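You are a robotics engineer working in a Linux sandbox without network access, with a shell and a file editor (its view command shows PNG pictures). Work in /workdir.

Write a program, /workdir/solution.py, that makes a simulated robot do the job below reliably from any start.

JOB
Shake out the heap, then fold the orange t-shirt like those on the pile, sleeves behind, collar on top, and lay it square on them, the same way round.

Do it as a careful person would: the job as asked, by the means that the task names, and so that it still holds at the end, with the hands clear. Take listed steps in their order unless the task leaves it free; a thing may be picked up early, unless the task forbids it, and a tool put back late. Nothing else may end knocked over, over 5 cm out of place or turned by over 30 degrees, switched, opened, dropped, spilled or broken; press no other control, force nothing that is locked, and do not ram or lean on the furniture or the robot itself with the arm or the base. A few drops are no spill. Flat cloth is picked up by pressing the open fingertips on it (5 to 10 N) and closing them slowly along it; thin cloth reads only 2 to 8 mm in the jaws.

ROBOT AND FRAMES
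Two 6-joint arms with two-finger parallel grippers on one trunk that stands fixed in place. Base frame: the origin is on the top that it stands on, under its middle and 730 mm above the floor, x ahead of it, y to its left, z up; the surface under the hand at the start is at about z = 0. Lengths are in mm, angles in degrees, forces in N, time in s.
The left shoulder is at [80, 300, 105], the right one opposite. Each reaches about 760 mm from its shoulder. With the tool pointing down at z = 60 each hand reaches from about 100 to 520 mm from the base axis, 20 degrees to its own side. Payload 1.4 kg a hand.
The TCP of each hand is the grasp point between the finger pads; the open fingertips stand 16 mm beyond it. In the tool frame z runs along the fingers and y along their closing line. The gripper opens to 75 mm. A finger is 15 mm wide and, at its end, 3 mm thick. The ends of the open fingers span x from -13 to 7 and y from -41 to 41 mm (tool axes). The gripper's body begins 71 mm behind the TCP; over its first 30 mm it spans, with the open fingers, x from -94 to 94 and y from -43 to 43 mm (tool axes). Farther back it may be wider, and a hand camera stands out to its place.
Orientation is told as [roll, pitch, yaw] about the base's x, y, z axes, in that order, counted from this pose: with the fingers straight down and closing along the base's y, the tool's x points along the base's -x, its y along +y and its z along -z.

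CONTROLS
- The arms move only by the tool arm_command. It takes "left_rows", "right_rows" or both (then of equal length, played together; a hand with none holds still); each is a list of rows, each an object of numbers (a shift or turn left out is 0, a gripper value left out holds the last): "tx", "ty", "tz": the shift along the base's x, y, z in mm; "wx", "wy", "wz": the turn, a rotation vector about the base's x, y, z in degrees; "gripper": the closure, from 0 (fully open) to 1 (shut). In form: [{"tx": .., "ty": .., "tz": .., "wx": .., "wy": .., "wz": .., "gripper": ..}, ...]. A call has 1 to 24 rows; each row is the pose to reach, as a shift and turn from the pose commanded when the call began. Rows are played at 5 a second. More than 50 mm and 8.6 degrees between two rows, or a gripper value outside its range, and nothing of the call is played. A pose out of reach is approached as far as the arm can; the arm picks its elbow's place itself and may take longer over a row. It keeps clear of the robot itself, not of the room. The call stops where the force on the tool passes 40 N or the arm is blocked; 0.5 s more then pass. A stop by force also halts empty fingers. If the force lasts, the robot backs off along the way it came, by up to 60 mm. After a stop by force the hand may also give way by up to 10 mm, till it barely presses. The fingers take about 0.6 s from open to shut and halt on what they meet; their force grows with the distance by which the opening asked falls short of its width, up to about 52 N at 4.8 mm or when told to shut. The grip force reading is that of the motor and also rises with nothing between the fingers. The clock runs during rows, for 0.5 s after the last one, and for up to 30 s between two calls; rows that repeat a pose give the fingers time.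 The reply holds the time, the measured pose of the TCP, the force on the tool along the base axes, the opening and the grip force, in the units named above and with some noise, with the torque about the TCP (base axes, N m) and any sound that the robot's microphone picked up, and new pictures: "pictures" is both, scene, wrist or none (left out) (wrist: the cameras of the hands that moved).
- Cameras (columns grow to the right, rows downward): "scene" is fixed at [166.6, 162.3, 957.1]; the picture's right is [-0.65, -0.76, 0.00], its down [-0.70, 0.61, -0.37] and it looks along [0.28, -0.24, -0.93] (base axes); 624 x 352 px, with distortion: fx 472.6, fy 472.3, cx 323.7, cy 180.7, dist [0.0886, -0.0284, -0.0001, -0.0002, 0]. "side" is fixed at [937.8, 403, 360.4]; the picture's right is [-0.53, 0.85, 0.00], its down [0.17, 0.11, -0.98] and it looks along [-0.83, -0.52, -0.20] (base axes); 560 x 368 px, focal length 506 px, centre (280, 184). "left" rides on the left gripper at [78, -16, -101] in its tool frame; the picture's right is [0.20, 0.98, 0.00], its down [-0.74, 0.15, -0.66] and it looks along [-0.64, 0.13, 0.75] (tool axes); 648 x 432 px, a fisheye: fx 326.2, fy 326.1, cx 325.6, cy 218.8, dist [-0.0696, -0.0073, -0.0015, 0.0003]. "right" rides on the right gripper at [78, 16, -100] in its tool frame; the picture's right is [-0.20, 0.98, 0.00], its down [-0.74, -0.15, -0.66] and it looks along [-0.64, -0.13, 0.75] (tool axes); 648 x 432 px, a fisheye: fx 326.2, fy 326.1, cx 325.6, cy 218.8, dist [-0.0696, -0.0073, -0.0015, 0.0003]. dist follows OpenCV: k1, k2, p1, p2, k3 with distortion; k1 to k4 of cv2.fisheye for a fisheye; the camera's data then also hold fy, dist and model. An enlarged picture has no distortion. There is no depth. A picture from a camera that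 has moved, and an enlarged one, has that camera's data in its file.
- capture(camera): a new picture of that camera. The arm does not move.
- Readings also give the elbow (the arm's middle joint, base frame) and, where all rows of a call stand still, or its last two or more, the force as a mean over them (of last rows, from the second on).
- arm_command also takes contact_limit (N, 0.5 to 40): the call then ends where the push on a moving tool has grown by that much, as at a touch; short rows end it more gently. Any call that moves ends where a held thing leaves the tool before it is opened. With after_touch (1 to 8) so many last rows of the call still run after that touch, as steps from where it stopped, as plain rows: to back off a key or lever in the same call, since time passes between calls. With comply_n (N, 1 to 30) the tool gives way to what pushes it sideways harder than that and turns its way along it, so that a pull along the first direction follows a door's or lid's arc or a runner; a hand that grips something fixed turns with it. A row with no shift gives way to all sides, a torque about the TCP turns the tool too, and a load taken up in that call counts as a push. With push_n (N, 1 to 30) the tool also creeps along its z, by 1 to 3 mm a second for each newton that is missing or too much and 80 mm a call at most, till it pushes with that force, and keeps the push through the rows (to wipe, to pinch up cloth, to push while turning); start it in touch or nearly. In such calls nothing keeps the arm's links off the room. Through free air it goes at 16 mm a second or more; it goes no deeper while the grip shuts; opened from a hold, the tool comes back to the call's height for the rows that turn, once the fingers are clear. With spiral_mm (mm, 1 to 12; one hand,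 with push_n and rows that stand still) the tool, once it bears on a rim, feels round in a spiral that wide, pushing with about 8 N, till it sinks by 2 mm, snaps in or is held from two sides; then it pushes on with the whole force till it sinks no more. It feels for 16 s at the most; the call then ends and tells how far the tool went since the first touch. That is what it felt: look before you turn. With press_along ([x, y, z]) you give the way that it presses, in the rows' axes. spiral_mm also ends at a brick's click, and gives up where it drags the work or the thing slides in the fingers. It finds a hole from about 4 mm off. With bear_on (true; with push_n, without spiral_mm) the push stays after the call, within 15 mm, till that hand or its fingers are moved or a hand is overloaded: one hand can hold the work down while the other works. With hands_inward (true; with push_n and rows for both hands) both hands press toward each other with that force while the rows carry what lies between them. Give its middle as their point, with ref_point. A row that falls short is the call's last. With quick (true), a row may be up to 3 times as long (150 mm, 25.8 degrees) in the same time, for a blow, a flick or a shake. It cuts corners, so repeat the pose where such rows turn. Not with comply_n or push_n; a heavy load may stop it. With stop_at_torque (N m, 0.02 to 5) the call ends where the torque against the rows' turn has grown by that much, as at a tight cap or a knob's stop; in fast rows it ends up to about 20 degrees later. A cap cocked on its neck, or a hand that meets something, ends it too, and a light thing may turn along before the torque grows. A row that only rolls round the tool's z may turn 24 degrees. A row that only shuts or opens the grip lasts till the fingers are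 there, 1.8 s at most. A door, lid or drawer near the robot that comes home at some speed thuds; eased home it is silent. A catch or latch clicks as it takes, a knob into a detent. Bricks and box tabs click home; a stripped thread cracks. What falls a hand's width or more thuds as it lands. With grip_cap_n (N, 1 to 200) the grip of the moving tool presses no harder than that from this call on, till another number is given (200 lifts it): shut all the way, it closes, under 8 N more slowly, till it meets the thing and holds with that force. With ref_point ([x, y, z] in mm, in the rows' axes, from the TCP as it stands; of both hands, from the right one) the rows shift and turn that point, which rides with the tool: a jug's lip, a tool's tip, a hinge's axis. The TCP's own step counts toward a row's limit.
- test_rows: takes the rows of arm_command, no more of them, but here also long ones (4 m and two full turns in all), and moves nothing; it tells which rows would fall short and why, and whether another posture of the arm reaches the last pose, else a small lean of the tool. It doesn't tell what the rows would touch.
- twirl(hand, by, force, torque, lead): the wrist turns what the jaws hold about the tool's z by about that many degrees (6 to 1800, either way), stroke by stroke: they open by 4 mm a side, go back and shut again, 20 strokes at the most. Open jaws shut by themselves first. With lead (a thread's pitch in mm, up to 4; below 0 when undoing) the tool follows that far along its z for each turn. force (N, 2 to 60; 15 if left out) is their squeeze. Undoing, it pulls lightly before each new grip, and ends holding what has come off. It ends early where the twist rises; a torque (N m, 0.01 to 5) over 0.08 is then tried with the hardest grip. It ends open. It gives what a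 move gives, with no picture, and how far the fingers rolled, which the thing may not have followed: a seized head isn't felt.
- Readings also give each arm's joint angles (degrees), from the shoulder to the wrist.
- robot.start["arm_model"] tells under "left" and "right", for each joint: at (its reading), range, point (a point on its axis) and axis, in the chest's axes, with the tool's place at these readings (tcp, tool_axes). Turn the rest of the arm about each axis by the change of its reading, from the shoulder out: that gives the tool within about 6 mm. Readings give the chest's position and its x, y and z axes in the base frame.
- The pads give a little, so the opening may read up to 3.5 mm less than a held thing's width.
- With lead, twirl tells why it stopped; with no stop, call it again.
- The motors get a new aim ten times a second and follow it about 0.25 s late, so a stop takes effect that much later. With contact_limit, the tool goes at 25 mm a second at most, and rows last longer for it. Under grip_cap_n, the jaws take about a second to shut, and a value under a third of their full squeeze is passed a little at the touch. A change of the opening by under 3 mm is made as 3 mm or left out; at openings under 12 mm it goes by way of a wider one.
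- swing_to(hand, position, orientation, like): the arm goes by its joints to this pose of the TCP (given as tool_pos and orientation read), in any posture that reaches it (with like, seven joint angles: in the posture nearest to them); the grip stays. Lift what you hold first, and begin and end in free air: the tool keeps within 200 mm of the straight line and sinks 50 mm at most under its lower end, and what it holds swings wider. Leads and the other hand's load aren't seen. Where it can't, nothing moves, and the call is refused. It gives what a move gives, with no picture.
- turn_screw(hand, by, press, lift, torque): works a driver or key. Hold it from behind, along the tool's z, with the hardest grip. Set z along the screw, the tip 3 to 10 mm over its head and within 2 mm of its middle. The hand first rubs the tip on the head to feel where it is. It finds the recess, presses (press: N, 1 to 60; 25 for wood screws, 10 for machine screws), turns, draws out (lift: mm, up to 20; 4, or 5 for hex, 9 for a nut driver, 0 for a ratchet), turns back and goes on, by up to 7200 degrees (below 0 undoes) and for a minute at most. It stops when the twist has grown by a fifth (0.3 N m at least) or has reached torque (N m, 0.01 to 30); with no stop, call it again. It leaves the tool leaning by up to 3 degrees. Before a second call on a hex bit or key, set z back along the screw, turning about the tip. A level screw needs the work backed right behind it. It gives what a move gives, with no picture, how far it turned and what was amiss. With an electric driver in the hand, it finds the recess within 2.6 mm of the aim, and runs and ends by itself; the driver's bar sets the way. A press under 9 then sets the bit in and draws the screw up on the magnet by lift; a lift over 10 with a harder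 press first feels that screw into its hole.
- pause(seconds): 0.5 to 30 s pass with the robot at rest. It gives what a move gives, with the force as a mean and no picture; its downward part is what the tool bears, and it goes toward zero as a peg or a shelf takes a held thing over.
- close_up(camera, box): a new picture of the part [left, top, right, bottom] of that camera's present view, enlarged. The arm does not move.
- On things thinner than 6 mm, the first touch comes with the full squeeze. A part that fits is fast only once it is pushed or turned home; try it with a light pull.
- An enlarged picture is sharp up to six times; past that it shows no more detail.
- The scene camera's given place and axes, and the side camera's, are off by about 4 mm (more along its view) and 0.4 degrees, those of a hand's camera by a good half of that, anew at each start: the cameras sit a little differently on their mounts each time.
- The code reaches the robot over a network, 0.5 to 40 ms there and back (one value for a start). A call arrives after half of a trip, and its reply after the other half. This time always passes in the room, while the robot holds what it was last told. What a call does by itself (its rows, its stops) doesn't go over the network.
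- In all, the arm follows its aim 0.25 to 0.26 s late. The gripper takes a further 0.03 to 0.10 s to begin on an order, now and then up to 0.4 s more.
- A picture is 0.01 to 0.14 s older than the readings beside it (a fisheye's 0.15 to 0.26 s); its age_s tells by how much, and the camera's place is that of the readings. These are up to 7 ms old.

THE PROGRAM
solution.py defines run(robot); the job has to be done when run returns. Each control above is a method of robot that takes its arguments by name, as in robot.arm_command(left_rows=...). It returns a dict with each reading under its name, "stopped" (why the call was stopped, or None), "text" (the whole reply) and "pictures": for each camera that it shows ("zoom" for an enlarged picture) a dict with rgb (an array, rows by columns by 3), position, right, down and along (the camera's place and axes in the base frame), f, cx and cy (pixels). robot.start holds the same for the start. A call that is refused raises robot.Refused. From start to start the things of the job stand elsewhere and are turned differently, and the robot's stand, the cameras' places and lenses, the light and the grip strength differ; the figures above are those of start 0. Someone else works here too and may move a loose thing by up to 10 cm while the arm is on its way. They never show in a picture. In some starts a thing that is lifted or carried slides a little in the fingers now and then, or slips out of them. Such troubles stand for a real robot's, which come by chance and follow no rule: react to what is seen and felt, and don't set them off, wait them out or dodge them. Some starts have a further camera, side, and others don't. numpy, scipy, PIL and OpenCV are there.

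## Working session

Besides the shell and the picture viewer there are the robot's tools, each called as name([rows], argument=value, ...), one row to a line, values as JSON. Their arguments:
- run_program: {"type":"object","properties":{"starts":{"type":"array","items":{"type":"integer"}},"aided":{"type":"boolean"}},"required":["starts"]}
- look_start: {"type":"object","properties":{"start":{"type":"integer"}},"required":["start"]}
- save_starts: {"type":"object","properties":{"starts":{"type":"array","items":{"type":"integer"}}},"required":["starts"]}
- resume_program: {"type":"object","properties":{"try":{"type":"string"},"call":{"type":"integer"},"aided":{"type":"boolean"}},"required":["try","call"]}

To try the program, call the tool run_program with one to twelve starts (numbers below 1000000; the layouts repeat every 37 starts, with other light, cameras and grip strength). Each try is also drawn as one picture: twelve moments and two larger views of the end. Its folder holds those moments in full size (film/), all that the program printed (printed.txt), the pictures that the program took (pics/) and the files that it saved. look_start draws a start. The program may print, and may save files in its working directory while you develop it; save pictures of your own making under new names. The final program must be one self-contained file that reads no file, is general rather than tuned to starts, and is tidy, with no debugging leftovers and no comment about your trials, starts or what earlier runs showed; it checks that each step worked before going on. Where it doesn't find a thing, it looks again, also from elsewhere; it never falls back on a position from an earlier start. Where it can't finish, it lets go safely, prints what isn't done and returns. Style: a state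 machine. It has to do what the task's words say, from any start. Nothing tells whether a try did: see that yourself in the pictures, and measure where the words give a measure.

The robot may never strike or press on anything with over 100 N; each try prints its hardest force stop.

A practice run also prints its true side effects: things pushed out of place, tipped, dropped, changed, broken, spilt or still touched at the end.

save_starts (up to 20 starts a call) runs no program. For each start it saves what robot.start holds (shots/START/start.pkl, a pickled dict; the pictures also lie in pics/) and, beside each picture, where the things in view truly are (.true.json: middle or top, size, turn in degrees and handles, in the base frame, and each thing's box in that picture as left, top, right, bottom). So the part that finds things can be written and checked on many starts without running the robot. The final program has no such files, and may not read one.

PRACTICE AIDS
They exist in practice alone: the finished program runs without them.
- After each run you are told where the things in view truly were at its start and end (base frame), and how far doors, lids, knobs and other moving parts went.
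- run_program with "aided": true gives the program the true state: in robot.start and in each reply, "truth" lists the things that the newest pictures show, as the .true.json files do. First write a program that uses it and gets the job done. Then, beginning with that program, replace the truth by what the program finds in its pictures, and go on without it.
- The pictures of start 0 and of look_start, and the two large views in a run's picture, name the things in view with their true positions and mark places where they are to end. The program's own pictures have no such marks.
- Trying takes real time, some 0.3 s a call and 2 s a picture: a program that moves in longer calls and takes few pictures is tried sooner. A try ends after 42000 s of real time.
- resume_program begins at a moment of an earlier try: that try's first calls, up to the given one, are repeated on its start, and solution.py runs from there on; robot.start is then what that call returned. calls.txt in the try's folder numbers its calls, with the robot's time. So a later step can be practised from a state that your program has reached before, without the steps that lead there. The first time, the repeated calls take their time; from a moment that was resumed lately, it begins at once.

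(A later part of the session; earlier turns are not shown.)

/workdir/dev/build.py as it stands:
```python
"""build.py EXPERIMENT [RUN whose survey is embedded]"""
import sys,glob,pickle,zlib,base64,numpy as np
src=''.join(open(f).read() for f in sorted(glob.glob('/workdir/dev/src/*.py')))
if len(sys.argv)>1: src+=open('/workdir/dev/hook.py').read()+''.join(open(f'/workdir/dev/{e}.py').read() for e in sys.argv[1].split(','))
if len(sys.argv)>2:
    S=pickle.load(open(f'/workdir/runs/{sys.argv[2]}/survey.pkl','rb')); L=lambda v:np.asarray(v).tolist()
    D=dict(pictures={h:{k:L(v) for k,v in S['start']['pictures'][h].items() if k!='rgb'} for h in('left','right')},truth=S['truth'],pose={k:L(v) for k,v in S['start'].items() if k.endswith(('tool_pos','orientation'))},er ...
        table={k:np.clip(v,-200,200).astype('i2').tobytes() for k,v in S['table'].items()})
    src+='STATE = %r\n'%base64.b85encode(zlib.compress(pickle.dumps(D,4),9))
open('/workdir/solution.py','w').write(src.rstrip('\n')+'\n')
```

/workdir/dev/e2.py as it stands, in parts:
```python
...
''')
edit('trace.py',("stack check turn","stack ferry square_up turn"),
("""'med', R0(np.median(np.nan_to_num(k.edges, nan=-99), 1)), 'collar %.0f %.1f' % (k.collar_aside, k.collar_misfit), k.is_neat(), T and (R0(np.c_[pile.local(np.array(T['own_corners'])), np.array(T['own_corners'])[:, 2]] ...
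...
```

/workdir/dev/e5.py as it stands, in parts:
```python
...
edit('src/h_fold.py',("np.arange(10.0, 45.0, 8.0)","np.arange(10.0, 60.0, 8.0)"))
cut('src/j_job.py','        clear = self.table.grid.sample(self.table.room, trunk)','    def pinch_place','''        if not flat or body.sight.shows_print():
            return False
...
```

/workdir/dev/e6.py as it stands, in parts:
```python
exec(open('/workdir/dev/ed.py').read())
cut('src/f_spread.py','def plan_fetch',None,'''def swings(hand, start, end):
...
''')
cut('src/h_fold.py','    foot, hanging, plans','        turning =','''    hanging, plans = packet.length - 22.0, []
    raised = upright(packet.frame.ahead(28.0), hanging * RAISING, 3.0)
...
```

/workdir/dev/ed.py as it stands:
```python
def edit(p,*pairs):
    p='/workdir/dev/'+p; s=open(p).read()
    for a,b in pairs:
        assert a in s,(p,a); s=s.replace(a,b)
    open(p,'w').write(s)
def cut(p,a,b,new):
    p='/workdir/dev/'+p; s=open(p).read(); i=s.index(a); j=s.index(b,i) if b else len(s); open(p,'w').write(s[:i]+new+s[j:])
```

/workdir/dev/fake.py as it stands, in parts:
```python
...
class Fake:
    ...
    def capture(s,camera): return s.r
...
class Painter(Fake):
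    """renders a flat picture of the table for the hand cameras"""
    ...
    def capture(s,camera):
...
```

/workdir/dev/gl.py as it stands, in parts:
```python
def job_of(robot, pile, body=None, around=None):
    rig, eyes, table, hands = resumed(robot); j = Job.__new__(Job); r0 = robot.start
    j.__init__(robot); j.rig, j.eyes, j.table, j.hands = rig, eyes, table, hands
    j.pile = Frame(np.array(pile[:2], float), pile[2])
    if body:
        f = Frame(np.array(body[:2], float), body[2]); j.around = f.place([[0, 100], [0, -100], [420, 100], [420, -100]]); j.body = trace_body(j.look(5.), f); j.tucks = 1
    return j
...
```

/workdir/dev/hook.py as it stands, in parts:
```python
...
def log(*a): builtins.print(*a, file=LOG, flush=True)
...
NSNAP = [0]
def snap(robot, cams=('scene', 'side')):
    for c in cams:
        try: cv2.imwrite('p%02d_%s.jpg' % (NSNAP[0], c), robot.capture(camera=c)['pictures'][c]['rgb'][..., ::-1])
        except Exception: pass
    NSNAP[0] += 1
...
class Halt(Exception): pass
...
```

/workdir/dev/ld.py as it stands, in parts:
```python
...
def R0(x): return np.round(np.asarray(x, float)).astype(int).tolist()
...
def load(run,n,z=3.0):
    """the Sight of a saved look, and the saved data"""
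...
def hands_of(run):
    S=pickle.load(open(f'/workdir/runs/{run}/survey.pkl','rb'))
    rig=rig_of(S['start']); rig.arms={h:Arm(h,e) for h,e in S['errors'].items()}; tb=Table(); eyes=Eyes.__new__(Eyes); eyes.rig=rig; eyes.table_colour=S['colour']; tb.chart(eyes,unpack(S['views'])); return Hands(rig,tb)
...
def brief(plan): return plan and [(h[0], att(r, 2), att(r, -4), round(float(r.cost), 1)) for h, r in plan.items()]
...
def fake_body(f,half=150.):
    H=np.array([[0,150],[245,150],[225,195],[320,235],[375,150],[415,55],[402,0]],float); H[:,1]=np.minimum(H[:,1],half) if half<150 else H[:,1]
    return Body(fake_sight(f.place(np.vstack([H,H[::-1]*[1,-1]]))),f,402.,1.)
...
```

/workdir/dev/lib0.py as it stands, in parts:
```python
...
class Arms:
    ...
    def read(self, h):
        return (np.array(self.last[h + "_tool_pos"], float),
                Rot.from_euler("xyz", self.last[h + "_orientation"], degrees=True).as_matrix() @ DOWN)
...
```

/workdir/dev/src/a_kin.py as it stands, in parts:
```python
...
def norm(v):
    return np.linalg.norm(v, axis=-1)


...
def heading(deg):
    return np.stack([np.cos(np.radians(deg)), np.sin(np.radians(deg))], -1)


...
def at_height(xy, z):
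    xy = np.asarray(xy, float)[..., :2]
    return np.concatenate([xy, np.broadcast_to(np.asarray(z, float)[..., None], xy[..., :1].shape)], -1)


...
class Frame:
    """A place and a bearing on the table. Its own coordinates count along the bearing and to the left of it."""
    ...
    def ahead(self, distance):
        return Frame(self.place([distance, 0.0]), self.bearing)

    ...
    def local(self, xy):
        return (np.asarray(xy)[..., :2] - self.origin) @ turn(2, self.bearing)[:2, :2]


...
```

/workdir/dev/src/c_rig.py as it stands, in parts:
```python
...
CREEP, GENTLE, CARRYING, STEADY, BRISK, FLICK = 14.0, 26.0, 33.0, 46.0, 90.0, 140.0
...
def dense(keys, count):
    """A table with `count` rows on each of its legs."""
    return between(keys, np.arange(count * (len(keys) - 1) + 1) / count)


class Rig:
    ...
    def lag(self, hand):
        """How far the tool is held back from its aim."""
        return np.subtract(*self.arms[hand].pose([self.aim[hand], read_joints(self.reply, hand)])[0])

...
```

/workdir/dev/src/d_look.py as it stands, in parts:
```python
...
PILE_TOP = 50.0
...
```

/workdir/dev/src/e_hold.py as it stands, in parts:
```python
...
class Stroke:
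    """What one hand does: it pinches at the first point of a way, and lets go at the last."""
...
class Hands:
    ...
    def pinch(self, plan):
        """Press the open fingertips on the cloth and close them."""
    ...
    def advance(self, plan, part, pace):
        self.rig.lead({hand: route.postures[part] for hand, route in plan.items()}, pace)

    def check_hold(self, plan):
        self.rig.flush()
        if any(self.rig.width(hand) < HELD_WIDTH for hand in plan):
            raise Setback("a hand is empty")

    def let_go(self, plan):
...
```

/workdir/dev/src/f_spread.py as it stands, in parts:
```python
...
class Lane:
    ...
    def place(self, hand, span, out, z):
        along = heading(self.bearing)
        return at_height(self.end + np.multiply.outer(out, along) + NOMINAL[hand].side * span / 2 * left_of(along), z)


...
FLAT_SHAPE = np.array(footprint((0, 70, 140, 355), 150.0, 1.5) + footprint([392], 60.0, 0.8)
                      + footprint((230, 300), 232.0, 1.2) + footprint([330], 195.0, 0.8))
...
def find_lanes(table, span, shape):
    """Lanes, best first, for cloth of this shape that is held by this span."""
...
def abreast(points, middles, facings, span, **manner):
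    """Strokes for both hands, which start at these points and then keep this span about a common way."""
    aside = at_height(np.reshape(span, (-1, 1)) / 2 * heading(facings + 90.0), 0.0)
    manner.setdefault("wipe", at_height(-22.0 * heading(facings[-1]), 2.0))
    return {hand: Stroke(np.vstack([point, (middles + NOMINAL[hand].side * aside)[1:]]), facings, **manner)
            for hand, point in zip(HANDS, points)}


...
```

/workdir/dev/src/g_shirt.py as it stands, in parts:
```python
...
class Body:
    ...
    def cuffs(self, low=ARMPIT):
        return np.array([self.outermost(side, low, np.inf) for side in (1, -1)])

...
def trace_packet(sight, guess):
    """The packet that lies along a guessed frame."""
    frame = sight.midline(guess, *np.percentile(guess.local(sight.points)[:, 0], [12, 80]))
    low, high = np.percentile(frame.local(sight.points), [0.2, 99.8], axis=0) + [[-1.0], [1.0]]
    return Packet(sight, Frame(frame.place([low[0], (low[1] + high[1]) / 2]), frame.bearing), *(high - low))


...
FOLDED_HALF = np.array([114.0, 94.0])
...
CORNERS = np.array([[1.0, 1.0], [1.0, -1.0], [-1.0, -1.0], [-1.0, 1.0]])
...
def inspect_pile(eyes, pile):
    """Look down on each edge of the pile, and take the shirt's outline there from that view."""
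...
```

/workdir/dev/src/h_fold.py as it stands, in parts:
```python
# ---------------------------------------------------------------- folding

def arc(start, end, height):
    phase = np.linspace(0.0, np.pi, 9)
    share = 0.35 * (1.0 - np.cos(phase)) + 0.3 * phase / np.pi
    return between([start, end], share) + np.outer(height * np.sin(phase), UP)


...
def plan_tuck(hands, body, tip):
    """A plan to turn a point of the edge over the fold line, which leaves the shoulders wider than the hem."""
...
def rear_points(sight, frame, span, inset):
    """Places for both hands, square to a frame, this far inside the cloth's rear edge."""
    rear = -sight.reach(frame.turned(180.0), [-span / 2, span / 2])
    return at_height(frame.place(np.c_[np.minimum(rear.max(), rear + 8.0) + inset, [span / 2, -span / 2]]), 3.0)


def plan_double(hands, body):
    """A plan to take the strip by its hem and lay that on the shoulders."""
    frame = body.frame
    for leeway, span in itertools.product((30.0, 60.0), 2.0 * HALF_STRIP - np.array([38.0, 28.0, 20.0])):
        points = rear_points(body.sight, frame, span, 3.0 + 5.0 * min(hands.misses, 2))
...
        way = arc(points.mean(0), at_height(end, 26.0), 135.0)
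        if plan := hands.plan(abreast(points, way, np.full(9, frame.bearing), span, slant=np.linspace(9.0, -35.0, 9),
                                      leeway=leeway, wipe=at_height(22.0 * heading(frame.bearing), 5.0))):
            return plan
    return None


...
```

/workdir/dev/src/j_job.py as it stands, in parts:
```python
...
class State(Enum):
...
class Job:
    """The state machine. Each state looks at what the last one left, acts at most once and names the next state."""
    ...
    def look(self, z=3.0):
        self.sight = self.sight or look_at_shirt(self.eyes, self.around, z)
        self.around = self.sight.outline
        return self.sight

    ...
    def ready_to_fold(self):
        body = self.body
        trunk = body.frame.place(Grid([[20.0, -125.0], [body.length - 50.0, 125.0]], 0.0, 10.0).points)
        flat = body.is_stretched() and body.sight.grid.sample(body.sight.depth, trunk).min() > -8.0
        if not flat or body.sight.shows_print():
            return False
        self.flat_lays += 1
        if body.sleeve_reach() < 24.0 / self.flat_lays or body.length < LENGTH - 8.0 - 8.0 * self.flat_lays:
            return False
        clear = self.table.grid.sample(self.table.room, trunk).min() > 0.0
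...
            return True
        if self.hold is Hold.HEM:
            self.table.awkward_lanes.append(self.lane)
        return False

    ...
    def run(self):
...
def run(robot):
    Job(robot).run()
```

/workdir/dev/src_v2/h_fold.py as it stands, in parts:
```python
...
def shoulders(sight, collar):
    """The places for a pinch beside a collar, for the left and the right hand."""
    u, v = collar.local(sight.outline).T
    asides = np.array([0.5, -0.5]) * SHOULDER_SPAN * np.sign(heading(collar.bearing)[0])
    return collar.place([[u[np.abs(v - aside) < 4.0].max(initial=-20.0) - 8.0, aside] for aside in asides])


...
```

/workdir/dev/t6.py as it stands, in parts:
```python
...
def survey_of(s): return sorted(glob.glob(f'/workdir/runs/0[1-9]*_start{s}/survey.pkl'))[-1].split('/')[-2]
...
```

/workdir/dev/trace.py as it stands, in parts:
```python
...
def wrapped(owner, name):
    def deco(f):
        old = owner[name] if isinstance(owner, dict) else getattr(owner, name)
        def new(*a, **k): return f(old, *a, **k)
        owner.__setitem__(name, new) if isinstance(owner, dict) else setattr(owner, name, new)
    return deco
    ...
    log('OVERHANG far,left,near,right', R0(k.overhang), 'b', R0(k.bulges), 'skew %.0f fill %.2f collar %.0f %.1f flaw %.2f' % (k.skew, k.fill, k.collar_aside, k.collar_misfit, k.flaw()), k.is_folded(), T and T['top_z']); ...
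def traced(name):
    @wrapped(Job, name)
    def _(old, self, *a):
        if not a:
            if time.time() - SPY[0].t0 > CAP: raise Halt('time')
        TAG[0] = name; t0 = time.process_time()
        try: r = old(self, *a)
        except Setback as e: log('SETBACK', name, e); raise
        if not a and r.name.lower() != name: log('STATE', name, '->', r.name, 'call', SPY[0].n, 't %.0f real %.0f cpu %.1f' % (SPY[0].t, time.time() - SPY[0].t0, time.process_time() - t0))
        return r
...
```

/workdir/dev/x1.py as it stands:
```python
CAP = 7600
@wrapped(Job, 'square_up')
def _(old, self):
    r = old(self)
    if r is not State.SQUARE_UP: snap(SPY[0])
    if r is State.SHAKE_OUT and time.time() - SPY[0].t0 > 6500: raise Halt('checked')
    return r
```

```bash
cd /workdir; cat > dev/t26.py <<'EOF'
__name__='x'; exec(open('/workdir/dev/t6.py').read())
for s in map(int,sys.argv[1:]):
    H=hands_of(survey_of(s)); l=next(find_lanes(H.table,283.,FLAT_SHAPE)); print(s,R0(l.end),l.bearing)
    for du,db in ((-15,0),(-35,0),(-50,0),(-35,8),(-35,-8)):
        f=Frame(l.end+du*heading(l.bearing),l.bearing+db); B=fake_body(f); p=plan_double(H,B)
        print('   ',du,db,p and int(norm(p['left'].stroke.way[0]-p['right'].stroke.way[0])),p and sorted(brief(p)))
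EOF
python3 dev/t26.py 0 7 11 13 18 22; grep -B1 -h -A1 "fold_hem  call" runs/032_*/log.txt | grep -E "PINCH"
```

```text
0 [230, -300] 18.0
    -15 0 122 [('l', (-30, -40, 0), (-30, -30, 45), 13.1), ('r', (-15, -10, 0), (-15, -10, -45), 7.3)]
    -35 0 122 [('l', (0, -40, -15), (0, -60, 0), 17.4), ('r', (-15, 10, 0), (-15, 10, 45), 5.7)]
    -50 0 122 [('l', (-30, -50, -15), (-30, -30, 45), 18.3), ('r', (-30, 10, 0), (-30, 20, 30), 7.0)]
    -35 8 121 [('l', (-15, -40, -15), (-15, -30, 30), 12.1), ('r', (0, 10, 0), (0, 10, 45), 6.5)]
    -35 -8 122 [('l', (-30, -40, 0), (-30, -30, 60), 17.1), ('r', (-30, 10, 0), (-30, 30, 30), 6.8)]
7 [190, -240] 6.0
    -15 0 122 [('l', (-15, -30, 0), (-15, -40, 45), 11.8), ('r', (15, 20, 0), (-15, 20, 30), 9.6)]
    -35 0 122 [('l', (0, -30, 0), (0, -50, 30), 11.3), ('r', (15, 30, 0), (-15, 20, 30), 15.5)]
    -50 0 None None
    -35 8 122 [('l', (-15, -40, 0), (-15, -20, 45), 11.2), ('r', (15, 20, 0), (15, 0, 45), 10.3)]
    -35 -8 None None
11 [190, -260] 6.0
    -15 0 122 [('l', (-15, -40, 0), (-15, -40, 45), 12.8), ('r', (15, 20, 0), (15, 0, 45), 9.2)]
    -35 0 122 [('l', (15, -40, -15), (15, -60, 0), 15.9), ('r', (30, 20, -15), (30, -20, 30), 13.2)]
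    -50 0 None None
    -35 8 122 [('l', (-15, -40, -15), (30, -50, -15), 19.8), ('r', (15, 20, -15), (15, -10, 30), 11.6)]
    -35 -8 None None
13 [230, -270] 24.0
    -15 0 122 [('l', (0, -20, -15), (0, -40, 30), 10.5), ('r', (-30, 10, 0), (-30, 20, 30), 6.0)]
    -35 0 122 [('l', (-30, -50, -15), (0, -40, 15), 16.4), ('r', (-30, 10, 0), (-30, 20, 30), 7.2)]
    -50 0 122 [('l', (-30, -50, -15), (-15, -40, 15), 22.4), ('r', (-15, 10, 0), (-15, 20, 30), 12.1)]
    -35 8 122 [('l', (-30, -50, -15), (-45, 0, 30), 18.6), ('r', (-30, 10, 0), (-30, 20, 30), 8.6)]
    -35 -8 122 [('l', (0, -40, -15), (0, -50, 30), 14.5), ('r', (0, 10, 0), (0, 10, 45), 5.6)]
18 [180, -200] 12.0
    -15 0 122 [('l', (0, -20, 0), (0, -40, 30), 7.4), ('r', (15, 30, 0), (-15, 20, 30), 10.8)]
    -35 0 122 [('l', (-15, -30, 0), (-15, -40, 30), 9.2), ('r', (30, 30, -15), (0, 10, 30), 18.8)]
    -50 0 None None
    -35 8 122 [('l', (0, -20, -15), (15, -40, 0), 9.2), ('r', (30, 30, 0), (30, -30, 30), 12.5)]
    -35 -8 None None
22 [210, -290] 6.0
    -15 0 122 [('l', (-30, -30, 0), (-30, -30, 60), 16.5), ('r', (0, 20, 0), (0, 10, 45), 6.9)]
    -35 0 122 [('l', (-30, -40, 0), (-45, -10, 60), 16.0), ('r', (0, 20, 0), (0, 10, 45), 6.8)]
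    -50 0 122 [('l', (0, -40, -15), (45, -60, -30), 21.5), ('r', (15, 20, 0), (15, -20, 30), 7.1)]
    -35 8 122 [('l', (-15, -40, -15), (-45, 10, 60), 18.6), ('r', (-15, 10, 0), (-30, 20, 30), 6.8)]
    -35 -8 122 [('l', (-15, -40, 0), (-45, -10, 75), 22.6), ('r', (15, 10, 0), (15, 0, 45), 7.0)]
PINCH [('r', (-30, 10, 0), (-30, 20, 30), 5.8), ('l', (0, -30, 0), (0, -40, 0), 6.1)]
PINCH [('r', (-30, 10, 0), (-30, 30, 30), 7.3), ('l', (0, -20, -15), (0, -30, 15), 7.2)]
PINCH [('l', (0, -40, -15), (15, -60, 0), 16.8), ('r', (30, 20, -15), (30, -20, 30), 12.8)]
PINCH [('l', (-30, -40, -15), (-30, -30, 30), 13.5), ('r', (30, 20, -15), (30, 0, 30), 11.9)]
PINCH [('l', (-15, -40, -15), (0, -50, 0), 16.3), ('r', (30, 20, -15), (30, -10, 30), 14.0)]
PINCH [('l', (0, -40, -15), (15, -50, -15), 16.1), ('r', (30, 20, -15), (30, -20, 15), 11.0)]
PINCH [('l', (-15, -30, 0), (-15, -20, 15), 4.7), ('r', (0, 20, 0), (0, 20, 30), 5.9)]
PINCH [('l', (-75, 40, 0), (-75, -20, -30), 48.1), ('r', (-30, 0, 0), (-30, 10, 30), 7.6)]
PINCH [('r', (-30, 20, 0), (-30, 30, 30), 21.4), ('l', (-75, 40, 0), (-60, 0, -15), 14.1)]
PINCH [('l', (-75, 40, 0), (-75, -10, -30), 17.9), ('r', (-30, 0, 0), (-30, 20, 15), 4.7)]
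PINCH [('l', (-15, -40, -15), (15, -50, 0), 21.1), ('r', (30, 20, -15), (30, -20, 30), 19.1)]
PINCH [('l', (0, -30, -15), (0, -40, 15), 9.7), ('r', (45, 30, -15), (45, -30, 30), 19.5)]
PINCH [('l', (-60, -50, 0), (-90, 30, 45), 24.1), ('r', (15, 30, 0), (15, -10, 30), 10.6)]
PINCH [('r', (-15, -20, 15), (-30, -20, 15), 9.0), ('l', (0, 20, 0), (0, 0, -30), 5.4)]
PINCH [('l', (-60, -50, -15), (-30, -30, 30), 22.1), ('r', (15, 20, 0), (0, 10, 45), 10.7)]
PINCH [('r', (15, 20, 0), (0, 20, 30), 7.8), ('l', (45, 10, -15), (45, -10, 0), 7.9)]
PINCH [('l', (-45, -50, 0), (-30, -40, 30), 16.7), ('r', (15, 20, -15), (15, -10, 30), 12.2)]
PINCH [('l', (-75, 40, 0), (-60, -10, -45), 17.9), ('r', (-30, -10, 0), (-30, -40, -30), 10.9)]
PINCH [('l', (-75, 40, 0), (-60, 10, -30), 17.0), ('r', (-30, -10, 0), (-30, -30, -30), 10.5)]
PINCH [('l', (-45, -50, -15), (-30, -30, 30), 39.3), ('r', (-45, -10, -15), (-30, 30, 30), 15.6)]
PINCH [('r', (30, 30, -15), (30, 0, 30), 14.1), ('l', (-15, -40, 0), (-15, -40, 45), 14.5)]
```

```bash
cd /workdir; cat > /tmp/e.py <<'EOF'
exec(open('/workdir/dev/ed.py').read())
cut('src/h_fold.py','def plan_double','# ------','''def plan_double(hands, body, insets=(3.0, 15.0, 27.0)):
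    """A plan to take the strip by its hem and lay that on the shoulders."""
    frame, wipe = body.frame, at_height(22.0 * heading(body.frame.bearing), 5.0)
    for inset, (span, leeway) in itertools.product(insets, ((122.0, 30.0), (136.0, 45.0))):
        points = rear_points(body.sight, frame, span, inset + 5.0 * min(hands.misses, 2))
        end = frame.place([2.0 * body.length - 438.0 - frame.local(points)[:, 0].mean(), 0.0])
        strokes = abreast(points, arc(points.mean(0), at_height(end, 26.0), 138.0 - inset), np.full(9, frame.bearing),
                          span, slant=np.linspace(9.0, -35.0, 9), leeway=leeway, opening=42.0 + inset, wipe=wipe)
        if plan := hands.plan(strokes):
            return plan
    return None


''')
edit('src/j_job.py',("        if clear and plan_double(self.hands, body) and all(plan_tuck(self.hands, body, cuff) for cuff in body.cuffs()):","        tucks = (plan_tuck(self.hands, body, cuff) for cuff in body.cuffs())\n        if clear and plan_double(self.hands, body, insets=[12.0]) and all(tucks):"))
edit('trace.py',("def traced(name):","""@wrapped(Hands, 'plan_onward')
def _(old, self, ways, across=0.0, **m):
    r = old(self, ways, across, **m)
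    if 'wipe' in m: log('LAYDOWN span %.0f' % norm(ways['left'][0] - ways['right'][0]), R0((ways['left'][-1] + ways['right'][-1]) / 2), 'run %.0f' % norm((ways['left'][0] - ways['left'][-1])[:2]), 'pull %.0f' % ((self.rig.lag('left') - self.rig.lag('right'))[:2] @ heading(across + 90.)), bool(r))
    return r
def traced(name):"""))
open('/workdir/dev/x1.py','w').write('''CAP = 5800
@wrapped(Job, 'square_up')
def _(old, self):
    r = old(self)
    if r is not State.SQUARE_UP: snap(SPY[0])
    if r is State.SHAKE_OUT and time.time() - SPY[0].t0 > CAP - 2200: raise Halt('checked')
    return r
''')
open('/workdir/dev/k1.py','w').write('''
def zoom(robot, xy, half=95):
    P = robot.capture(camera='scene')['pictures']['scene']; d = at_height(xy, 30.) - P['position']; u, v = np.array([d @ P['right'], d @ P['down']]) / (d @ P['along']) * P['f'] + [P['cx'], P['cy']]
    u = int(np.clip(u, half, 623 - half)); v = int(np.clip(v, half, 351 - half))
    cv2.imwrite('p%02d_z.jpg' % NSNAP[0], robot.close_up(camera='scene', box=[u - half, v - half, u + half, v + half])['pictures']['zoom']['rgb'][..., ::-1]); NSNAP[0] += 1
def slide(robot, j, p, inset=6., across=0., low=22., high=30., **manner):
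    H = j.hands; b = p.frame.bearing - 180; a0 = p.frame.place([165 + inset, 0]); e = j.pile.bearing - 360
    K = dense([[*a0, b], [*a0 + [45, -15], -35], [465, -330, -85], [440, -490, -130], [*j.pile.place([-230, 0]), e], [*j.pile.place([104 - inset - 165, 0]), e]], 5)
    hitch = K[:, :2] + 165 * heading(K[:, 2]); u = j.pile.local(hitch)[:, 0]
    z = np.where(np.arange(len(K)) > 12, np.interp(u, [-200, -130], [low, PILE_TOP + high]), low); z[0] = 3; z[-1] = PILE_TOP + 16
    plan = H.plan({'right': Stroke(at_height(hitch, z), K[:, 2] + across, 5., **manner)}); H.pinch(plan); a = 3
    for c in (8, 13, 18, 22, 25, len(K) + 2):
        H.advance(plan, slice(a, c), GENTLE); H.check_hold(plan); a = c; zoom(robot, (K[c - 3, :2] + hitch[c - 3]) / 2)
    H.let_go(plan)
def main(robot):
    if robot.start['time_s'] < 1: return Job(robot).run()
    j = job_of(robot, (125, -533, 173)); f = Frame(np.array([551., -126.]), 207.4); j.around = f.ahead(110).place(CORNERS * FOLDED_HALF)
    p = trace_packet(j.look(10.), f)
    slide(robot, j, p, opening=46., wipe=at_height(15 * heading(j.pile.bearing), 4.))
    inspect_pile(j.eyes, j.pile); zoom(robot, j.pile.origin)
''')
EOF
python3 /tmp/e.py; grep -E "^LOOK 10 |^PILE|^STATE" runs/032_start6/log.txt | cut -c1-150 | head -14; grep -B14 "^LOOK 10 " runs/032_start6/log.txt | cut -c1-140; python3 dev/build.py trace,x1,k1 032_start6; mkdir -p /tmp/w; timeout 500 python3 dev/tfake.py 0 flat | tail -30
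```

```text
PILE [119, -531] 172.4 ('truth at', [-6, 2], -0.4)
STATE survey -> SHAKE_OUT call 77 t 80 real 108 cpu 3.4
STATE shake_out -> FOLD_SIDES call 155 t 235 real 1866 cpu 2.0
STATE fold_sides -> FOLD_HEM call 199 t 315 real 2286 cpu 0.2
STATE fold_hem -> STACK call 204 t 331 real 2452 cpu 1.2
PILE [120, -528] 172.6 ('truth at', [-5, 4], -0.6)
STATE stack -> FERRY call 225 t 374 real 2723 cpu 2.9
LOOK 10 10 #233 ferry  call 233 area 36956 {'own_corners': [[414, -241, 7], [359, -148, 1], [477, -239, 20], [439, -197, 22]], 'neck': [370, -233, 3],
PILE [119, -528] 172.6 ('truth at', [-6, 5], -0.6)
STATE ferry -> SQUARE_UP call 247 t 420 real 3118 cpu 1.6
STATE square_up -> SHAKE_OUT call 268 t 451 real 3403 cpu 0.3
STATE shake_out -> FOLD_SIDES call 390 t 696 real 5515 cpu 2.2
STATE fold_sides -> FOLD_HEM call 435 t 779 real 5817 cpu 0.3
STATE fold_hem -> STACK call 453 t 821 real 6033 cpu 1.7
PINCH [('r', (-30, 10, 0), (-30, 10, 0), 3.3), ('l', (0, -20, 0), (0, -20, 15), 5.4)]
  #220 t=360.8 (+7.9, 24 rows, real 2508) l [386, -114, 23] F[0, 1, 10] w35.3 r [435, -258, 19] F[-1, -1, 6] w35.6  
  #221 t=362.7 (+1.9, 4 rows, real 2546) l [388, -114, 22] F[-1, 1, 7] w6.2 r [438, -258, 18] F[0, 0, 5] w5.0  
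  #222 t=363.4 (+0.7, 1 rows, real 2561) l [391, -116, 28] F[1, -3, 1] w5.9 r [441, -256, 24] F[0, 0, 0] w5.0  
  #223 t=369.0 (+5.6, 24 rows, real 2651) l [322, -140, 173] F[0, -2, 0] w5.6 r [376, -281, 179] F[-2, 1, -2] w4.7  
  #224 t=371.2 (+2.2, 8 rows, real 2692) l [464, -86, 52] F[-4, 4, -1] w5.6 r [521, -222, 50] F[-4, 0, -1] w4.7  
  #225 t=373.6 (+2.4, 8 rows, real 2723) l [508, -62, 128] F[4, -3, 1] w29.8 r [562, -207, 142] F[4, 0, 1] w28.8  
STATE stack -> FERRY call 225 t 374 real 2723 cpu 2.9
  #226 t=376.5 (+2.9, 12 rows, real 2728) l [179, 505, 341] F[1, 0, -1] w0.0 r [504, -156, 256] F[2, 0, 2] w0.0  
  #228 t=379.1 (+2.6, 10 rows, real 2731) l [179, 505, 341] F[1, 0, 0] w0.0 r [413, -160, 220] F[1, 1, 1] w0.0  
  #229 t=380.8 (+1.7, 6 rows, real 2732) l [179, 505, 341] F[1, 0, 0] w0.0 r [401, -142, 267] F[1, 0, 1] w0.0  
  #231 t=383.6 (+2.8, 11 rows, real 2735) l [179, 505, 341] F[0, 0, -1] w0.0 r [491, -224, 233] F[-2, -2, -2] w0.0  
  #232 t=385.5 (+1.9, 7 rows, real 2736) l [179, 505, 341] F[0, 0, -1] w0.0 r [558, -309, 284] F[-1, 0, 0] w0.0  
PACKET [551, -126] 207.4 [216, 193] fill 0.89
LOOK 10 10 #233 ferry  call 233 area 36956 {'own_corners': [[414, -241, 7], [359, -148, 1], [477, -239, 20], [439, -197, 22]], 'neck': [370,
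Not done: the shirt's sides are not folded in.
PILE [430, 169] 16.8 ('truth at', [1, 0], 1.2)
STATE survey -> SHAKE_OUT call 80 t 82 real 5 cpu 6.9
BODY [190, -199] 0 len 391 k 2.0 [149, 147, 147, 146, 192, 216, 234] [151, 149, 147, 148, 196, 218, 236]
STATE shake_out -> FOLD_SIDES call 88 t 94 real 7 cpu 2.0
BODY [190, -199] 0 len 391 k 2.0 [149, 147, 147, 146, 192, 216, 234] [151, 149, 147, 148, 196, 218, 236]
PINCH [('r', (0, 0, 0), (0, 0, 0), 0.4)]
BODY [190, -199] 0 len 389 k 2.0 [149, 147, 147, 146, 192, 214, 232] [149, 147, 145, 146, 194, 216, 234]
PINCH [('r', (0, 0, 0), (0, 0, 0), 0.4)]
BODY [190, -199] 0 len 389 k 2.0 [149, 147, 147, 146, 192, 214, 232] [149, 147, 145, 146, 194, 216, 234]
PINCH [('r', (0, 0, 0), (0, 0, 0), 0.4)]
```

```bash
cd /workdir; cat > dev/t27.py <<'EOF'
"""dry run of a resume experiment on a saved look: t27.py RUN LOOK"""
import sys,os; sys.path.insert(0,'/workdir/dev'); from fake import *
os.chdir('/tmp/w'); exec(compile(open('/workdir/solution.py').read(),'/workdir/solution.py','exec'))
RUN=sys.argv[1]; D=pickle.load(open(f'/workdir/runs/{RUN}/look{int(sys.argv[2]):02d}.pkl','rb'))
f=Painter(globals(),int(RUN.split('start')[1]),[([[-450,900],[750,900],[750,-900],[-450,-900]],(140,168,146)),(D['outline'],(170,90,55))]); f.errors=D['errors']; f.start['time_s']=5.
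def zoom(*a): pass
run(f); print("".join(l[:200] for l in open("log.txt") if not l.startswith(("  #","LOOK"))))
EOF
python3 dev/t27.py 032_start6 10
```

```text
Traceback (most recent call last):
  File "/workdir/solution.py", line 1797, in run
    try: main(robot)
         ~~~~^^^^^^^
  File "/workdir/solution.py", line 1884, in main
    j = job_of(robot, (125, -533, 173)); f = Frame(np.array([551., -126.]), 207.4); j.around = f.ahead(110).place(CORNERS * FOLDED_HALF)
        ^^^^^^
NameError: name 'job_of' is not defined
```

```bash
cd /workdir; python3 dev/build.py trace,gl,x1,k1 032_start6; python3 dev/t27.py 032_start6 10; tail -c 3000 solution.py | head -c 300; grep -n "^CAP\|^def run\|^def main" solution.py
```

```text
PACKET [543, -126] 208.1 [203, 187] fill 0.88
PINCH [('r', (0, 0, 0), (0, 0, 0), 0.9)]
Traceback (most recent call last):
  File "/workdir/solution.py", line 1797, in run
    try: main(robot)
         ~~~~^^^^^^^
  File "/workdir/solution.py", line 1903, in main
    inspect_pile(j.eyes, j.pile); zoom(robot, j.pile.origin)
    ~~~~~~~~~~~~^^^^^^^^^^^^^^^^
  File "/workdir/solution.py", line 1810, in new
    def new(*a, **k): return f(old, *a, **k)
                             ~^^^^^^^^^^^^^^
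  File "/workdir/solution.py", line 1842, in _
    flush_look(); k = old(eyes, pile); PEND.append((eyes, k.sight, SPY[0].n, [pile.place((CORNERS * FOLDED_HALF)[[0, 1, 2, 3, 0]])])); T = SPY[0].truth.get('orange t-shirt')
                      ~~~^^^^^^^^^^^^
  File "/workdir/solution.py", line 1329, in inspect_pile
    return Stacked(Sight(mosaic, np.choose(nearest, is_orange(mosaic.tints)) & mosaic.seen), pile)
                   ~~~~~^^^^^^^^^^^^^^^^^^^^^^^^^^^^^^^^^^^^^^^^^^^^^^^^^^^^^^^^^^^^^^^^^^^
  File "/workdir/solution.py", line 1096, in __init__
    raise Setback("a shirt is not where it was")
Setback: a shirt is not where it was


F2b+S=)X5BM&{yn6asUC{$hCI3aD)vwS-`%-3lS=xQL14Wv%m`Ocu!j*fXJriUiw(Dv6bbbwM*)>Ccp|kpV+Gt;@OfS25|9wpd3fnW-$vtjNm3xAkF0v=KUq{cU<8w5+d|@0{=&b&!vWfOt<@wDF9Vl#SFWB|CiLcxf&`-xcpHA<(tn$;C`2?NSk1UI5pG6P!>q;~XOH$1h+a5RZm3w5bZ_nOlR`(0P=CWLKJ35;DICdUUXZ4SlJlYplM_aB%l)hUDr*Gfmrdi_Mf;em&@8f25MdcN@=CWFITQ`gJLBjfh&g1737:def run(robot):
1793:CAP = 600; SPY = [None]
1795:def run(robot):
1860:def main(robot): Job(robot).run()
1877:CAP = 5800
1898:def main(robot):
```

run_program(starts=[1,2,3,5,8,9,10,15,22,23,17,30], aided=true)

```text
start 1: the program ran to its end; ended at 425 s after 252 calls; force stops 0; side effects: none; picture: runs/037_start1/film.png
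truly, at the start (base frame, mm): orange t-shirt middle [347.0, -263.0, 32.0], its own corners (two of the hem, then the upper outer ends) [[359.0, -220.0, 2.0], [363.0, -282.0, 1.0], [366.0, -361.0, 1.0], [286.0, -239.0, 1.0]], the middle of its top edge [363.0, -294.0, 51.0], 19% lying open; folded blue t-shirt middle [438.0, 166.0, 39.0], turned 98.0 degrees; folded white t-shirt middle [436.0, 170.0, 18.0], turned 96.0 degrees; linen board middle [438.0, 171.0, 4.0], turned 97.0 degrees
truly, at the end (base frame, mm): orange t-shirt middle [446.0, 167.0, 66.0], its own corners (two of the hem, then the upper outer ends) [[383.0, 122.0, 71.0], [379.0, 199.0, 60.0], [418.0, 115.0, 70.0], [411.0, 173.0, 69.0]], the middle of its top edge [326.0, 139.0, 51.0], 28% lying open; small wash basket middle [118.0, -660.0, 33.0], turned 100.0 degrees

start 2: the program ran to its end; ended at 638 s after 362 calls; force stops 0; side effects: none; picture: runs/037_start2/film.png
truly, at the start (base frame, mm): orange t-shirt middle [344.0, -222.0, 32.0], its own corners (two of the hem, then the upper outer ends) [[360.0, -180.0, 2.0], [357.0, -243.0, 1.0], [352.0, -321.0, 1.0], [285.0, -192.0, 1.0]], the middle of its top edge [356.0, -255.0, 51.0], 19% lying open; folded blue t-shirt middle [410.0, 173.0, 39.0], turned 110.0 degrees; folded white t-shirt middle [408.0, 182.0, 18.0], turned 107.0 degrees; linen board middle [409.0, 178.0, 4.0], turned 109.0 degrees; small wash basket middle [99.0, -576.0, 33.0], turned 94.0 degrees
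truly, at the end (base frame, mm): orange t-shirt middle [416.0, 180.0, 65.0], its own corners (two of the hem, then the upper outer ends) [[364.0, 91.0, 52.0], [336.0, 196.0, 51.0], [385.0, 168.0, 67.0], [471.0, 130.0, 64.0]], the middle of its top edge [306.0, 126.0, 51.0], 29% lying open; folded blue t-shirt middle [409.0, 172.0, 39.0], turned 110.0 degrees; folded white t-shirt middle [408.0, 182.0, 18.0], turned 108.0 degrees; linen board middle [409.0, 178.0, 4.0], turned 109.0 degrees

start 3: the program ran to its end; ended at 820 s after 440 calls; force stops 0; side effects: none; picture: runs/037_start3/film.png
truly, at the start (base frame, mm): orange t-shirt middle [431.0, -262.0, 32.0], its own corners (two of the hem, then the upper outer ends) [[418.0, -305.0, 2.0], [417.0, -242.0, 1.0], [417.0, -164.0, 1.0], [492.0, -288.0, 1.0]], the middle of its top edge [417.0, -230.0, 51.0], 20% lying open; folded blue t-shirt middle [471.0, 174.0, 39.0], turned 65.0 degrees; folded white t-shirt middle [477.0, 176.0, 18.0], turned 62.0 degrees; linen board middle [474.0, 178.0, 4.0], turned 64.0 degrees; small wash basket middle [138.0, -620.0, 33.0], turned 79.0 degrees
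truly, at the end (base frame, mm): orange t-shirt middle [490.0, 172.0, 64.0], its own corners (two of the hem, then the upper outer ends) [[412.0, 141.0, 65.0], [454.0, 289.0, 45.0], [445.0, 269.0, 52.0], [488.0, 149.0, 66.0]], the middle of its top edge [358.0, 194.0, 51.0], 33% lying open; folded blue t-shirt middle [471.0, 174.0, 39.0], turned 65.0 degrees; small wash basket middle [138.0, -620.0, 33.0], turned 79.0 degrees; folded white t-shirt middle [477.0, 176.0, 18.0], turned 62.0 degrees; linen board middle [474.0, 178.0, 4.0], turned 64.0 degrees

start 5: the program ran to its end; ended at 491 s after 295 calls; force stops 1, the hardest at 70 N; side effects: none; picture: runs/037_start5/film.png
truly, at the start (base frame, mm): orange t-shirt middle [389.0, -195.0, 32.0], its own corners (two of the hem, then the upper outer ends) [[406.0, -154.0, 2.0], [402.0, -216.0, 1.0], [396.0, -294.0, 1.0], [331.0, -164.0, 1.0]], the middle of its top edge [401.0, -228.0, 51.0], 19% lying open; folded blue t-shirt middle [483.0, 217.0, 39.0], turned 100.0 degrees; folded white t-shirt middle [481.0, 220.0, 18.0], turned 98.0 degrees; linen board middle [483.0, 222.0, 4.0], turned 99.0 degrees; small wash basket middle [118.0, -566.0, 33.0], turned 85.0 degrees
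truly, at the end (base frame, mm): orange t-shirt middle [491.0, 224.0, 68.0], its own corners (two of the hem, then the upper outer ends) [[435.0, 152.0, 59.0], [393.0, 269.0, 60.0], [441.0, 248.0, 76.0], [490.0, 229.0, 67.0]], the middle of its top edge [379.0, 219.0, 51.0], 27% lying open; small wash basket middle [117.0, -567.0, 33.0], turned 85.0 degrees
Looking again, because a hand is empty.
Looking again, because a move ended early: stopped in row 5 (right hand): the force on the tool passed its limit at 70 N (the readings are from after the stop); the commanded pose is now the measured one.
Looking again, because a hand is empty.

start 8: the program ran to its end; ended at 1086 s after 604 calls; force stops 0; side effects: none; picture: runs/037_start8/film.png
truly, at the start (base frame, mm): orange t-shirt middle [335.0, -212.0, 32.0], its own corners (two of the hem, then the upper outer ends) [[351.0, -170.0, 2.0], [348.0, -233.0, 1.0], [343.0, -311.0, 1.0], [276.0, -182.0, 1.0]], the middle of its top edge [347.0, -244.0, 51.0], 19% lying open; folded blue t-shirt middle [421.0, 155.0, 39.0], turned 98.0 degrees; folded white t-shirt middle [419.0, 157.0, 18.0], turned 95.0 degrees; linen board middle [422.0, 160.0, 4.0], turned 96.0 degrees
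truly, at the end (base frame, mm): orange t-shirt middle [438.0, 158.0, 65.0], its own corners (two of the hem, then the upper outer ends) [[381.0, 78.0, 51.0], [367.0, 162.0, 56.0], [405.0, 148.0, 68.0], [398.0, 196.0, 68.0]], the middle of its top edge [326.0, 108.0, 51.0], 28% lying open; folded blue t-shirt middle [421.0, 155.0, 39.0], turned 97.0 degrees; folded white t-shirt middle [419.0, 157.0, 18.0], turned 95.0 degrees; linen board middle [422.0, 160.0, 4.0], turned 96.0 degrees
Looking again, because a hand is empty.
Looking again, because a move ended early: out of reach.

start 9: the program ran to its end; ended at 952 s after 518 calls; force stops 0; side effects: none; picture: runs/037_start9/film.png
truly, at the start (base frame, mm): orange t-shirt middle [333.0, -190.0, 32.0], its own corners (two of the hem, then the upper outer ends) [[322.0, -234.0, 2.0], [317.0, -171.0, 1.0], [311.0, -93.0, 1.0], [395.0, -212.0, 1.0]], the middle of its top edge [316.0, -160.0, 51.0], 20% lying open; folded blue t-shirt middle [343.0, 277.0, 39.0], turned 90.0 degrees; folded white t-shirt middle [344.0, 289.0, 18.0], turned 87.0 degrees; linen board middle [344.0, 282.0, 4.0], turned 88.0 degrees; small wash basket middle [63.0, -572.0, 33.0], turned 80.0 degrees
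truly, at the end (base frame, mm): orange t-shirt middle [361.0, 280.0, 64.0], its own corners (two of the hem, then the upper outer ends) [[307.0, 208.0, 54.0], [282.0, 346.0, 52.0], [318.0, 261.0, 69.0], [302.0, 266.0, 62.0]], the middle of its top edge [230.0, 264.0, 51.0], 30% lying open; folded blue t-shirt middle [344.0, 278.0, 39.0], turned 90.0 degrees; folded white t-shirt middle [344.0, 290.0, 18.0], turned 87.0 degrees; linen board middle [344.0, 282.0, 4.0], turned 88.0 degrees; small wash basket middle [63.0, -572.0, 33.0], turned 80.0 degrees

start 10: the program ran to its end; ended at 929 s after 521 calls; force stops 0; side effects: none; picture: runs/037_start10/film.png
truly, at the start (base frame, mm): orange t-shirt middle [420.0, -312.0, 31.0], its own corners (two of the hem, then the upper outer ends) [[487.0, -319.0, 2.0], [431.0, -316.0, 2.0], [398.0, -214.0, 1.0], [466.0, -394.0, 1.0]], the middle of its top edge [319.0, -290.0, 2.0], 21% lying open; folded blue t-shirt middle [520.0, 101.0, 39.0], turned 93.0 degrees; folded white t-shirt middle [519.0, 104.0, 18.0], turned 90.0 degrees; linen board middle [521.0, 106.0, 4.0], turned 92.0 degrees
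truly, at the end (base frame, mm): orange t-shirt middle [498.0, 99.0, 57.0], its own corners (two of the hem, then the upper outer ends) [[479.0, -9.0, 10.0], [432.0, 190.0, 48.0], [412.0, 104.0, 50.0], [431.0, -2.0, 23.0]], the middle of its top edge [402.0, 125.0, 20.0], 34% lying open; folded blue t-shirt middle [519.0, 99.0, 39.0], turned 93.0 degrees; linen board middle [519.0, 104.0, 4.0], turned 91.0 degrees
Looking again, because a move ended early: out of reach.

start 15: the program ran to its end; ended at 1206 s after 632 calls; force stops 0; side effects: none; picture: runs/037_start15/film.png
truly, at the start (base frame, mm): orange t-shirt middle [311.0, -211.0, 31.0], its own corners (two of the hem, then the upper outer ends) [[378.0, -215.0, 2.0], [322.0, -214.0, 2.0], [285.0, -114.0, 1.0], [360.0, -291.0, 1.0]], the middle of its top edge [209.0, -193.0, 2.0], 21% lying open; folded blue t-shirt middle [393.0, 203.0, 39.0], turned 92.0 degrees; folded white t-shirt middle [391.0, 207.0, 18.0], turned 90.0 degrees; linen board middle [394.0, 208.0, 4.0], turned 91.0 degrees
truly, at the end (base frame, mm): orange t-shirt middle [306.0, -128.0, 11.0], its own corners (two of the hem, then the upper outer ends) [[109.0, -101.0, 34.0], [145.0, -55.0, 23.0], [352.0, -147.0, 21.0], [377.0, -139.0, 21.0]], the middle of its top edge [486.0, -210.0, 3.0], 43% lying open; folded blue t-shirt middle [395.0, 206.0, 39.0], turned 92.0 degrees; folded white t-shirt middle [394.0, 211.0, 18.0], turned 89.0 degrees; linen board middle [397.0, 212.0, 4.0], turned 90.0 degrees
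Looking again, because a hand is empty.

start 22: the program ran to its end; ended at 1011 s after 541 calls; force stops 0; side effects: none; picture: runs/037_start22/film.png
truly, at the start (base frame, mm): orange t-shirt middle [323.0, -270.0, 32.0], its own corners (two of the hem, then the upper outer ends) [[337.0, -228.0, 2.0], [337.0, -291.0, 1.0], [334.0, -369.0, 1.0], [263.0, -242.0, 1.0]], the middle of its top edge [336.0, -302.0, 51.0], 19% lying open; folded blue t-shirt middle [405.0, 89.0, 39.0], turned 59.0 degrees; folded white t-shirt middle [412.0, 91.0, 18.0], turned 56.0 degrees; linen board middle [409.0, 93.0, 4.0], turned 57.0 degrees
truly, at the end (base frame, mm): orange t-shirt middle [438.0, 82.0, 63.0], its own corners (two of the hem, then the upper outer ends) [[336.0, 40.0, 53.0], [428.0, 206.0, 42.0], [383.0, 169.0, 64.0], [437.0, 100.0, 54.0]], the middle of its top edge [327.0, 86.0, 51.0], 29% lying open; folded blue t-shirt middle [406.0, 91.0, 39.0], turned 59.0 degrees; folded white t-shirt middle [413.0, 93.0, 18.0], turned 57.0 degrees; small wash basket middle [85.0, -675.0, 33.0], turned 91.0 degrees; linen board middle [410.0, 95.0, 4.0], turned 58.0 degrees
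Looking again, because a move ended early: out of reach.
Looking again, because a move ended early: out of reach.

start 23: the program ran to its end; ended at 735 s after 411 calls; force stops 0; side effects: none; picture: runs/037_start23/film.png
truly, at the start (base frame, mm): orange t-shirt middle [329.0, -284.0, 32.0], its own corners (two of the hem, then the upper outer ends) [[315.0, -326.0, 2.0], [315.0, -263.0, 1.0], [317.0, -185.0, 1.0], [390.0, -311.0, 1.0]], the middle of its top edge [316.0, -252.0, 51.0], 20% lying open; folded blue t-shirt middle [387.0, 140.0, 39.0], turned 99.0 degrees; folded white t-shirt middle [385.0, 142.0, 18.0], turned 96.0 degrees; linen board middle [387.0, 145.0, 4.0], turned 97.0 degrees
truly, at the end (base frame, mm): orange t-shirt middle [391.0, 147.0, 65.0], its own corners (two of the hem, then the upper outer ends) [[326.0, 68.0, 63.0], [311.0, 189.0, 56.0], [300.0, 140.0, 63.0], [362.0, 169.0, 63.0]], the middle of its top edge [279.0, 113.0, 51.0], 29% lying open; folded blue t-shirt middle [387.0, 140.0, 39.0], turned 98.0 degrees; folded white t-shirt middle [385.0, 142.0, 18.0], turned 96.0 degrees; linen board middle [387.0, 145.0, 4.0], turned 97.0 degrees; small wash basket middle [95.0, -675.0, 33.0], turned 82.0 degrees
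Looking again, because the arms find no free way.
Looking again, because a hand is empty.
Looking again, because a hand is empty.
Looking again, because a hand is empty.

start 17: the program ran to its end; ended at 1092 s after 572 calls; force stops 0; side effects: none; picture: runs/037_start17/film.png
truly, at the start (base frame, mm): orange t-shirt middle [201.0, -147.0, 31.0], its own corners (two of the hem, then the upper outer ends) [[267.0, -138.0, 2.0], [212.0, -148.0, 2.0], [157.0, -56.0, 1.0], [264.0, -216.0, 1.0]], the middle of its top edge [97.0, -148.0, 2.0], 21% lying open; small wash basket middle [420.0, 282.0, 33.0], turned -89.0 degrees; folded blue t-shirt middle [200.0, -555.0, 39.0], turned -91.0 degrees; folded white t-shirt middle [198.0, -569.0, 18.0], turned -94.0 degrees; linen board middle [198.0, -560.0, 4.0], turned -93.0 degrees
truly, at the end (base frame, mm): orange t-shirt middle [167.0, -553.0, 69.0], its own corners (two of the hem, then the upper outer ends) [[258.0, -530.0, 61.0], [213.0, -559.0, 76.0], [248.0, -566.0, 75.0], [168.0, -553.0, 86.0]], the middle of its top edge [295.0, -536.0, 52.0], 26% lying open; folded blue t-shirt middle [200.0, -555.0, 39.0], turned -91.0 degrees; folded white t-shirt middle [198.0, -569.0, 18.0], turned -94.0 degrees; linen board middle [198.0, -560.0, 4.0], turned -93.0 degrees

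start 30: the program ran to its end; ended at 494 s after 281 calls; force stops 0; side effects: none; picture: runs/037_start30/film.png
truly, at the start (base frame, mm): orange t-shirt middle [202.0, 360.0, 32.0], its own corners (two of the hem, then the upper outer ends) [[161.0, 342.0, 2.0], [207.0, 384.0, 1.0], [266.0, 436.0, 1.0], [222.0, 297.0, 1.0]], the middle of its top edge [216.0, 392.0, 51.0], 19% lying open; small wash basket middle [621.0, 464.0, 33.0], turned -152.0 degrees
truly, at the end (base frame, mm): orange t-shirt middle [-176.0, 170.0, 69.0], its own corners (two of the hem, then the upper outer ends) [[-113.0, 114.0, 64.0], [-147.0, 63.0, 55.0], [-142.0, 192.0, 74.0], [-154.0, 126.0, 82.0]], the middle of its top edge [-98.0, 112.0, 51.0], 25% lying open
Looking again, because the arms find no free way.
Looking again, because the arms find no free way.
```

resume_program(try="032_start6", call=226, aided=true)

```text
start 6: the program ran to its end; ended at 430 s after 42 calls; force stops 0; side effects: none; picture: runs/038_start6/film.png
truly, at the start (base frame, mm): orange t-shirt middle [189.0, -123.0, 31.0], its own corners (two of the hem, then the upper outer ends) [[122.0, -125.0, 2.0], [177.0, -120.0, 2.0], [223.0, -217.0, 1.0], [133.0, -47.0, 1.0]], the middle of its top edge [292.0, -132.0, 2.0], 21% lying open; small wash basket middle [439.0, 245.0, 33.0], turned -86.0 degrees; folded blue t-shirt middle [125.0, -533.0, 39.0], turned -98.0 degrees; folded white t-shirt middle [122.0, -546.0, 18.0], turned -101.0 degrees; linen board middle [123.0, -537.0, 4.0], turned -99.0 degrees
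truly, at the end (base frame, mm): orange t-shirt middle [116.0, -538.0, 62.0], its own corners (two of the hem, then the upper outer ends) [[197.0, -519.0, 40.0], [177.0, -665.0, 27.0], [152.0, -485.0, 74.0], [156.0, -542.0, 67.0]], the middle of its top edge [229.0, -557.0, 30.0], 28% lying open; folded white t-shirt middle [122.0, -546.0, 18.0], turned -101.0 degrees; folded blue t-shirt middle [59.0, -525.0, 39.0], turned -78.0 degrees; linen board middle [123.0, -537.0, 4.0], turned -99.0 degrees
```

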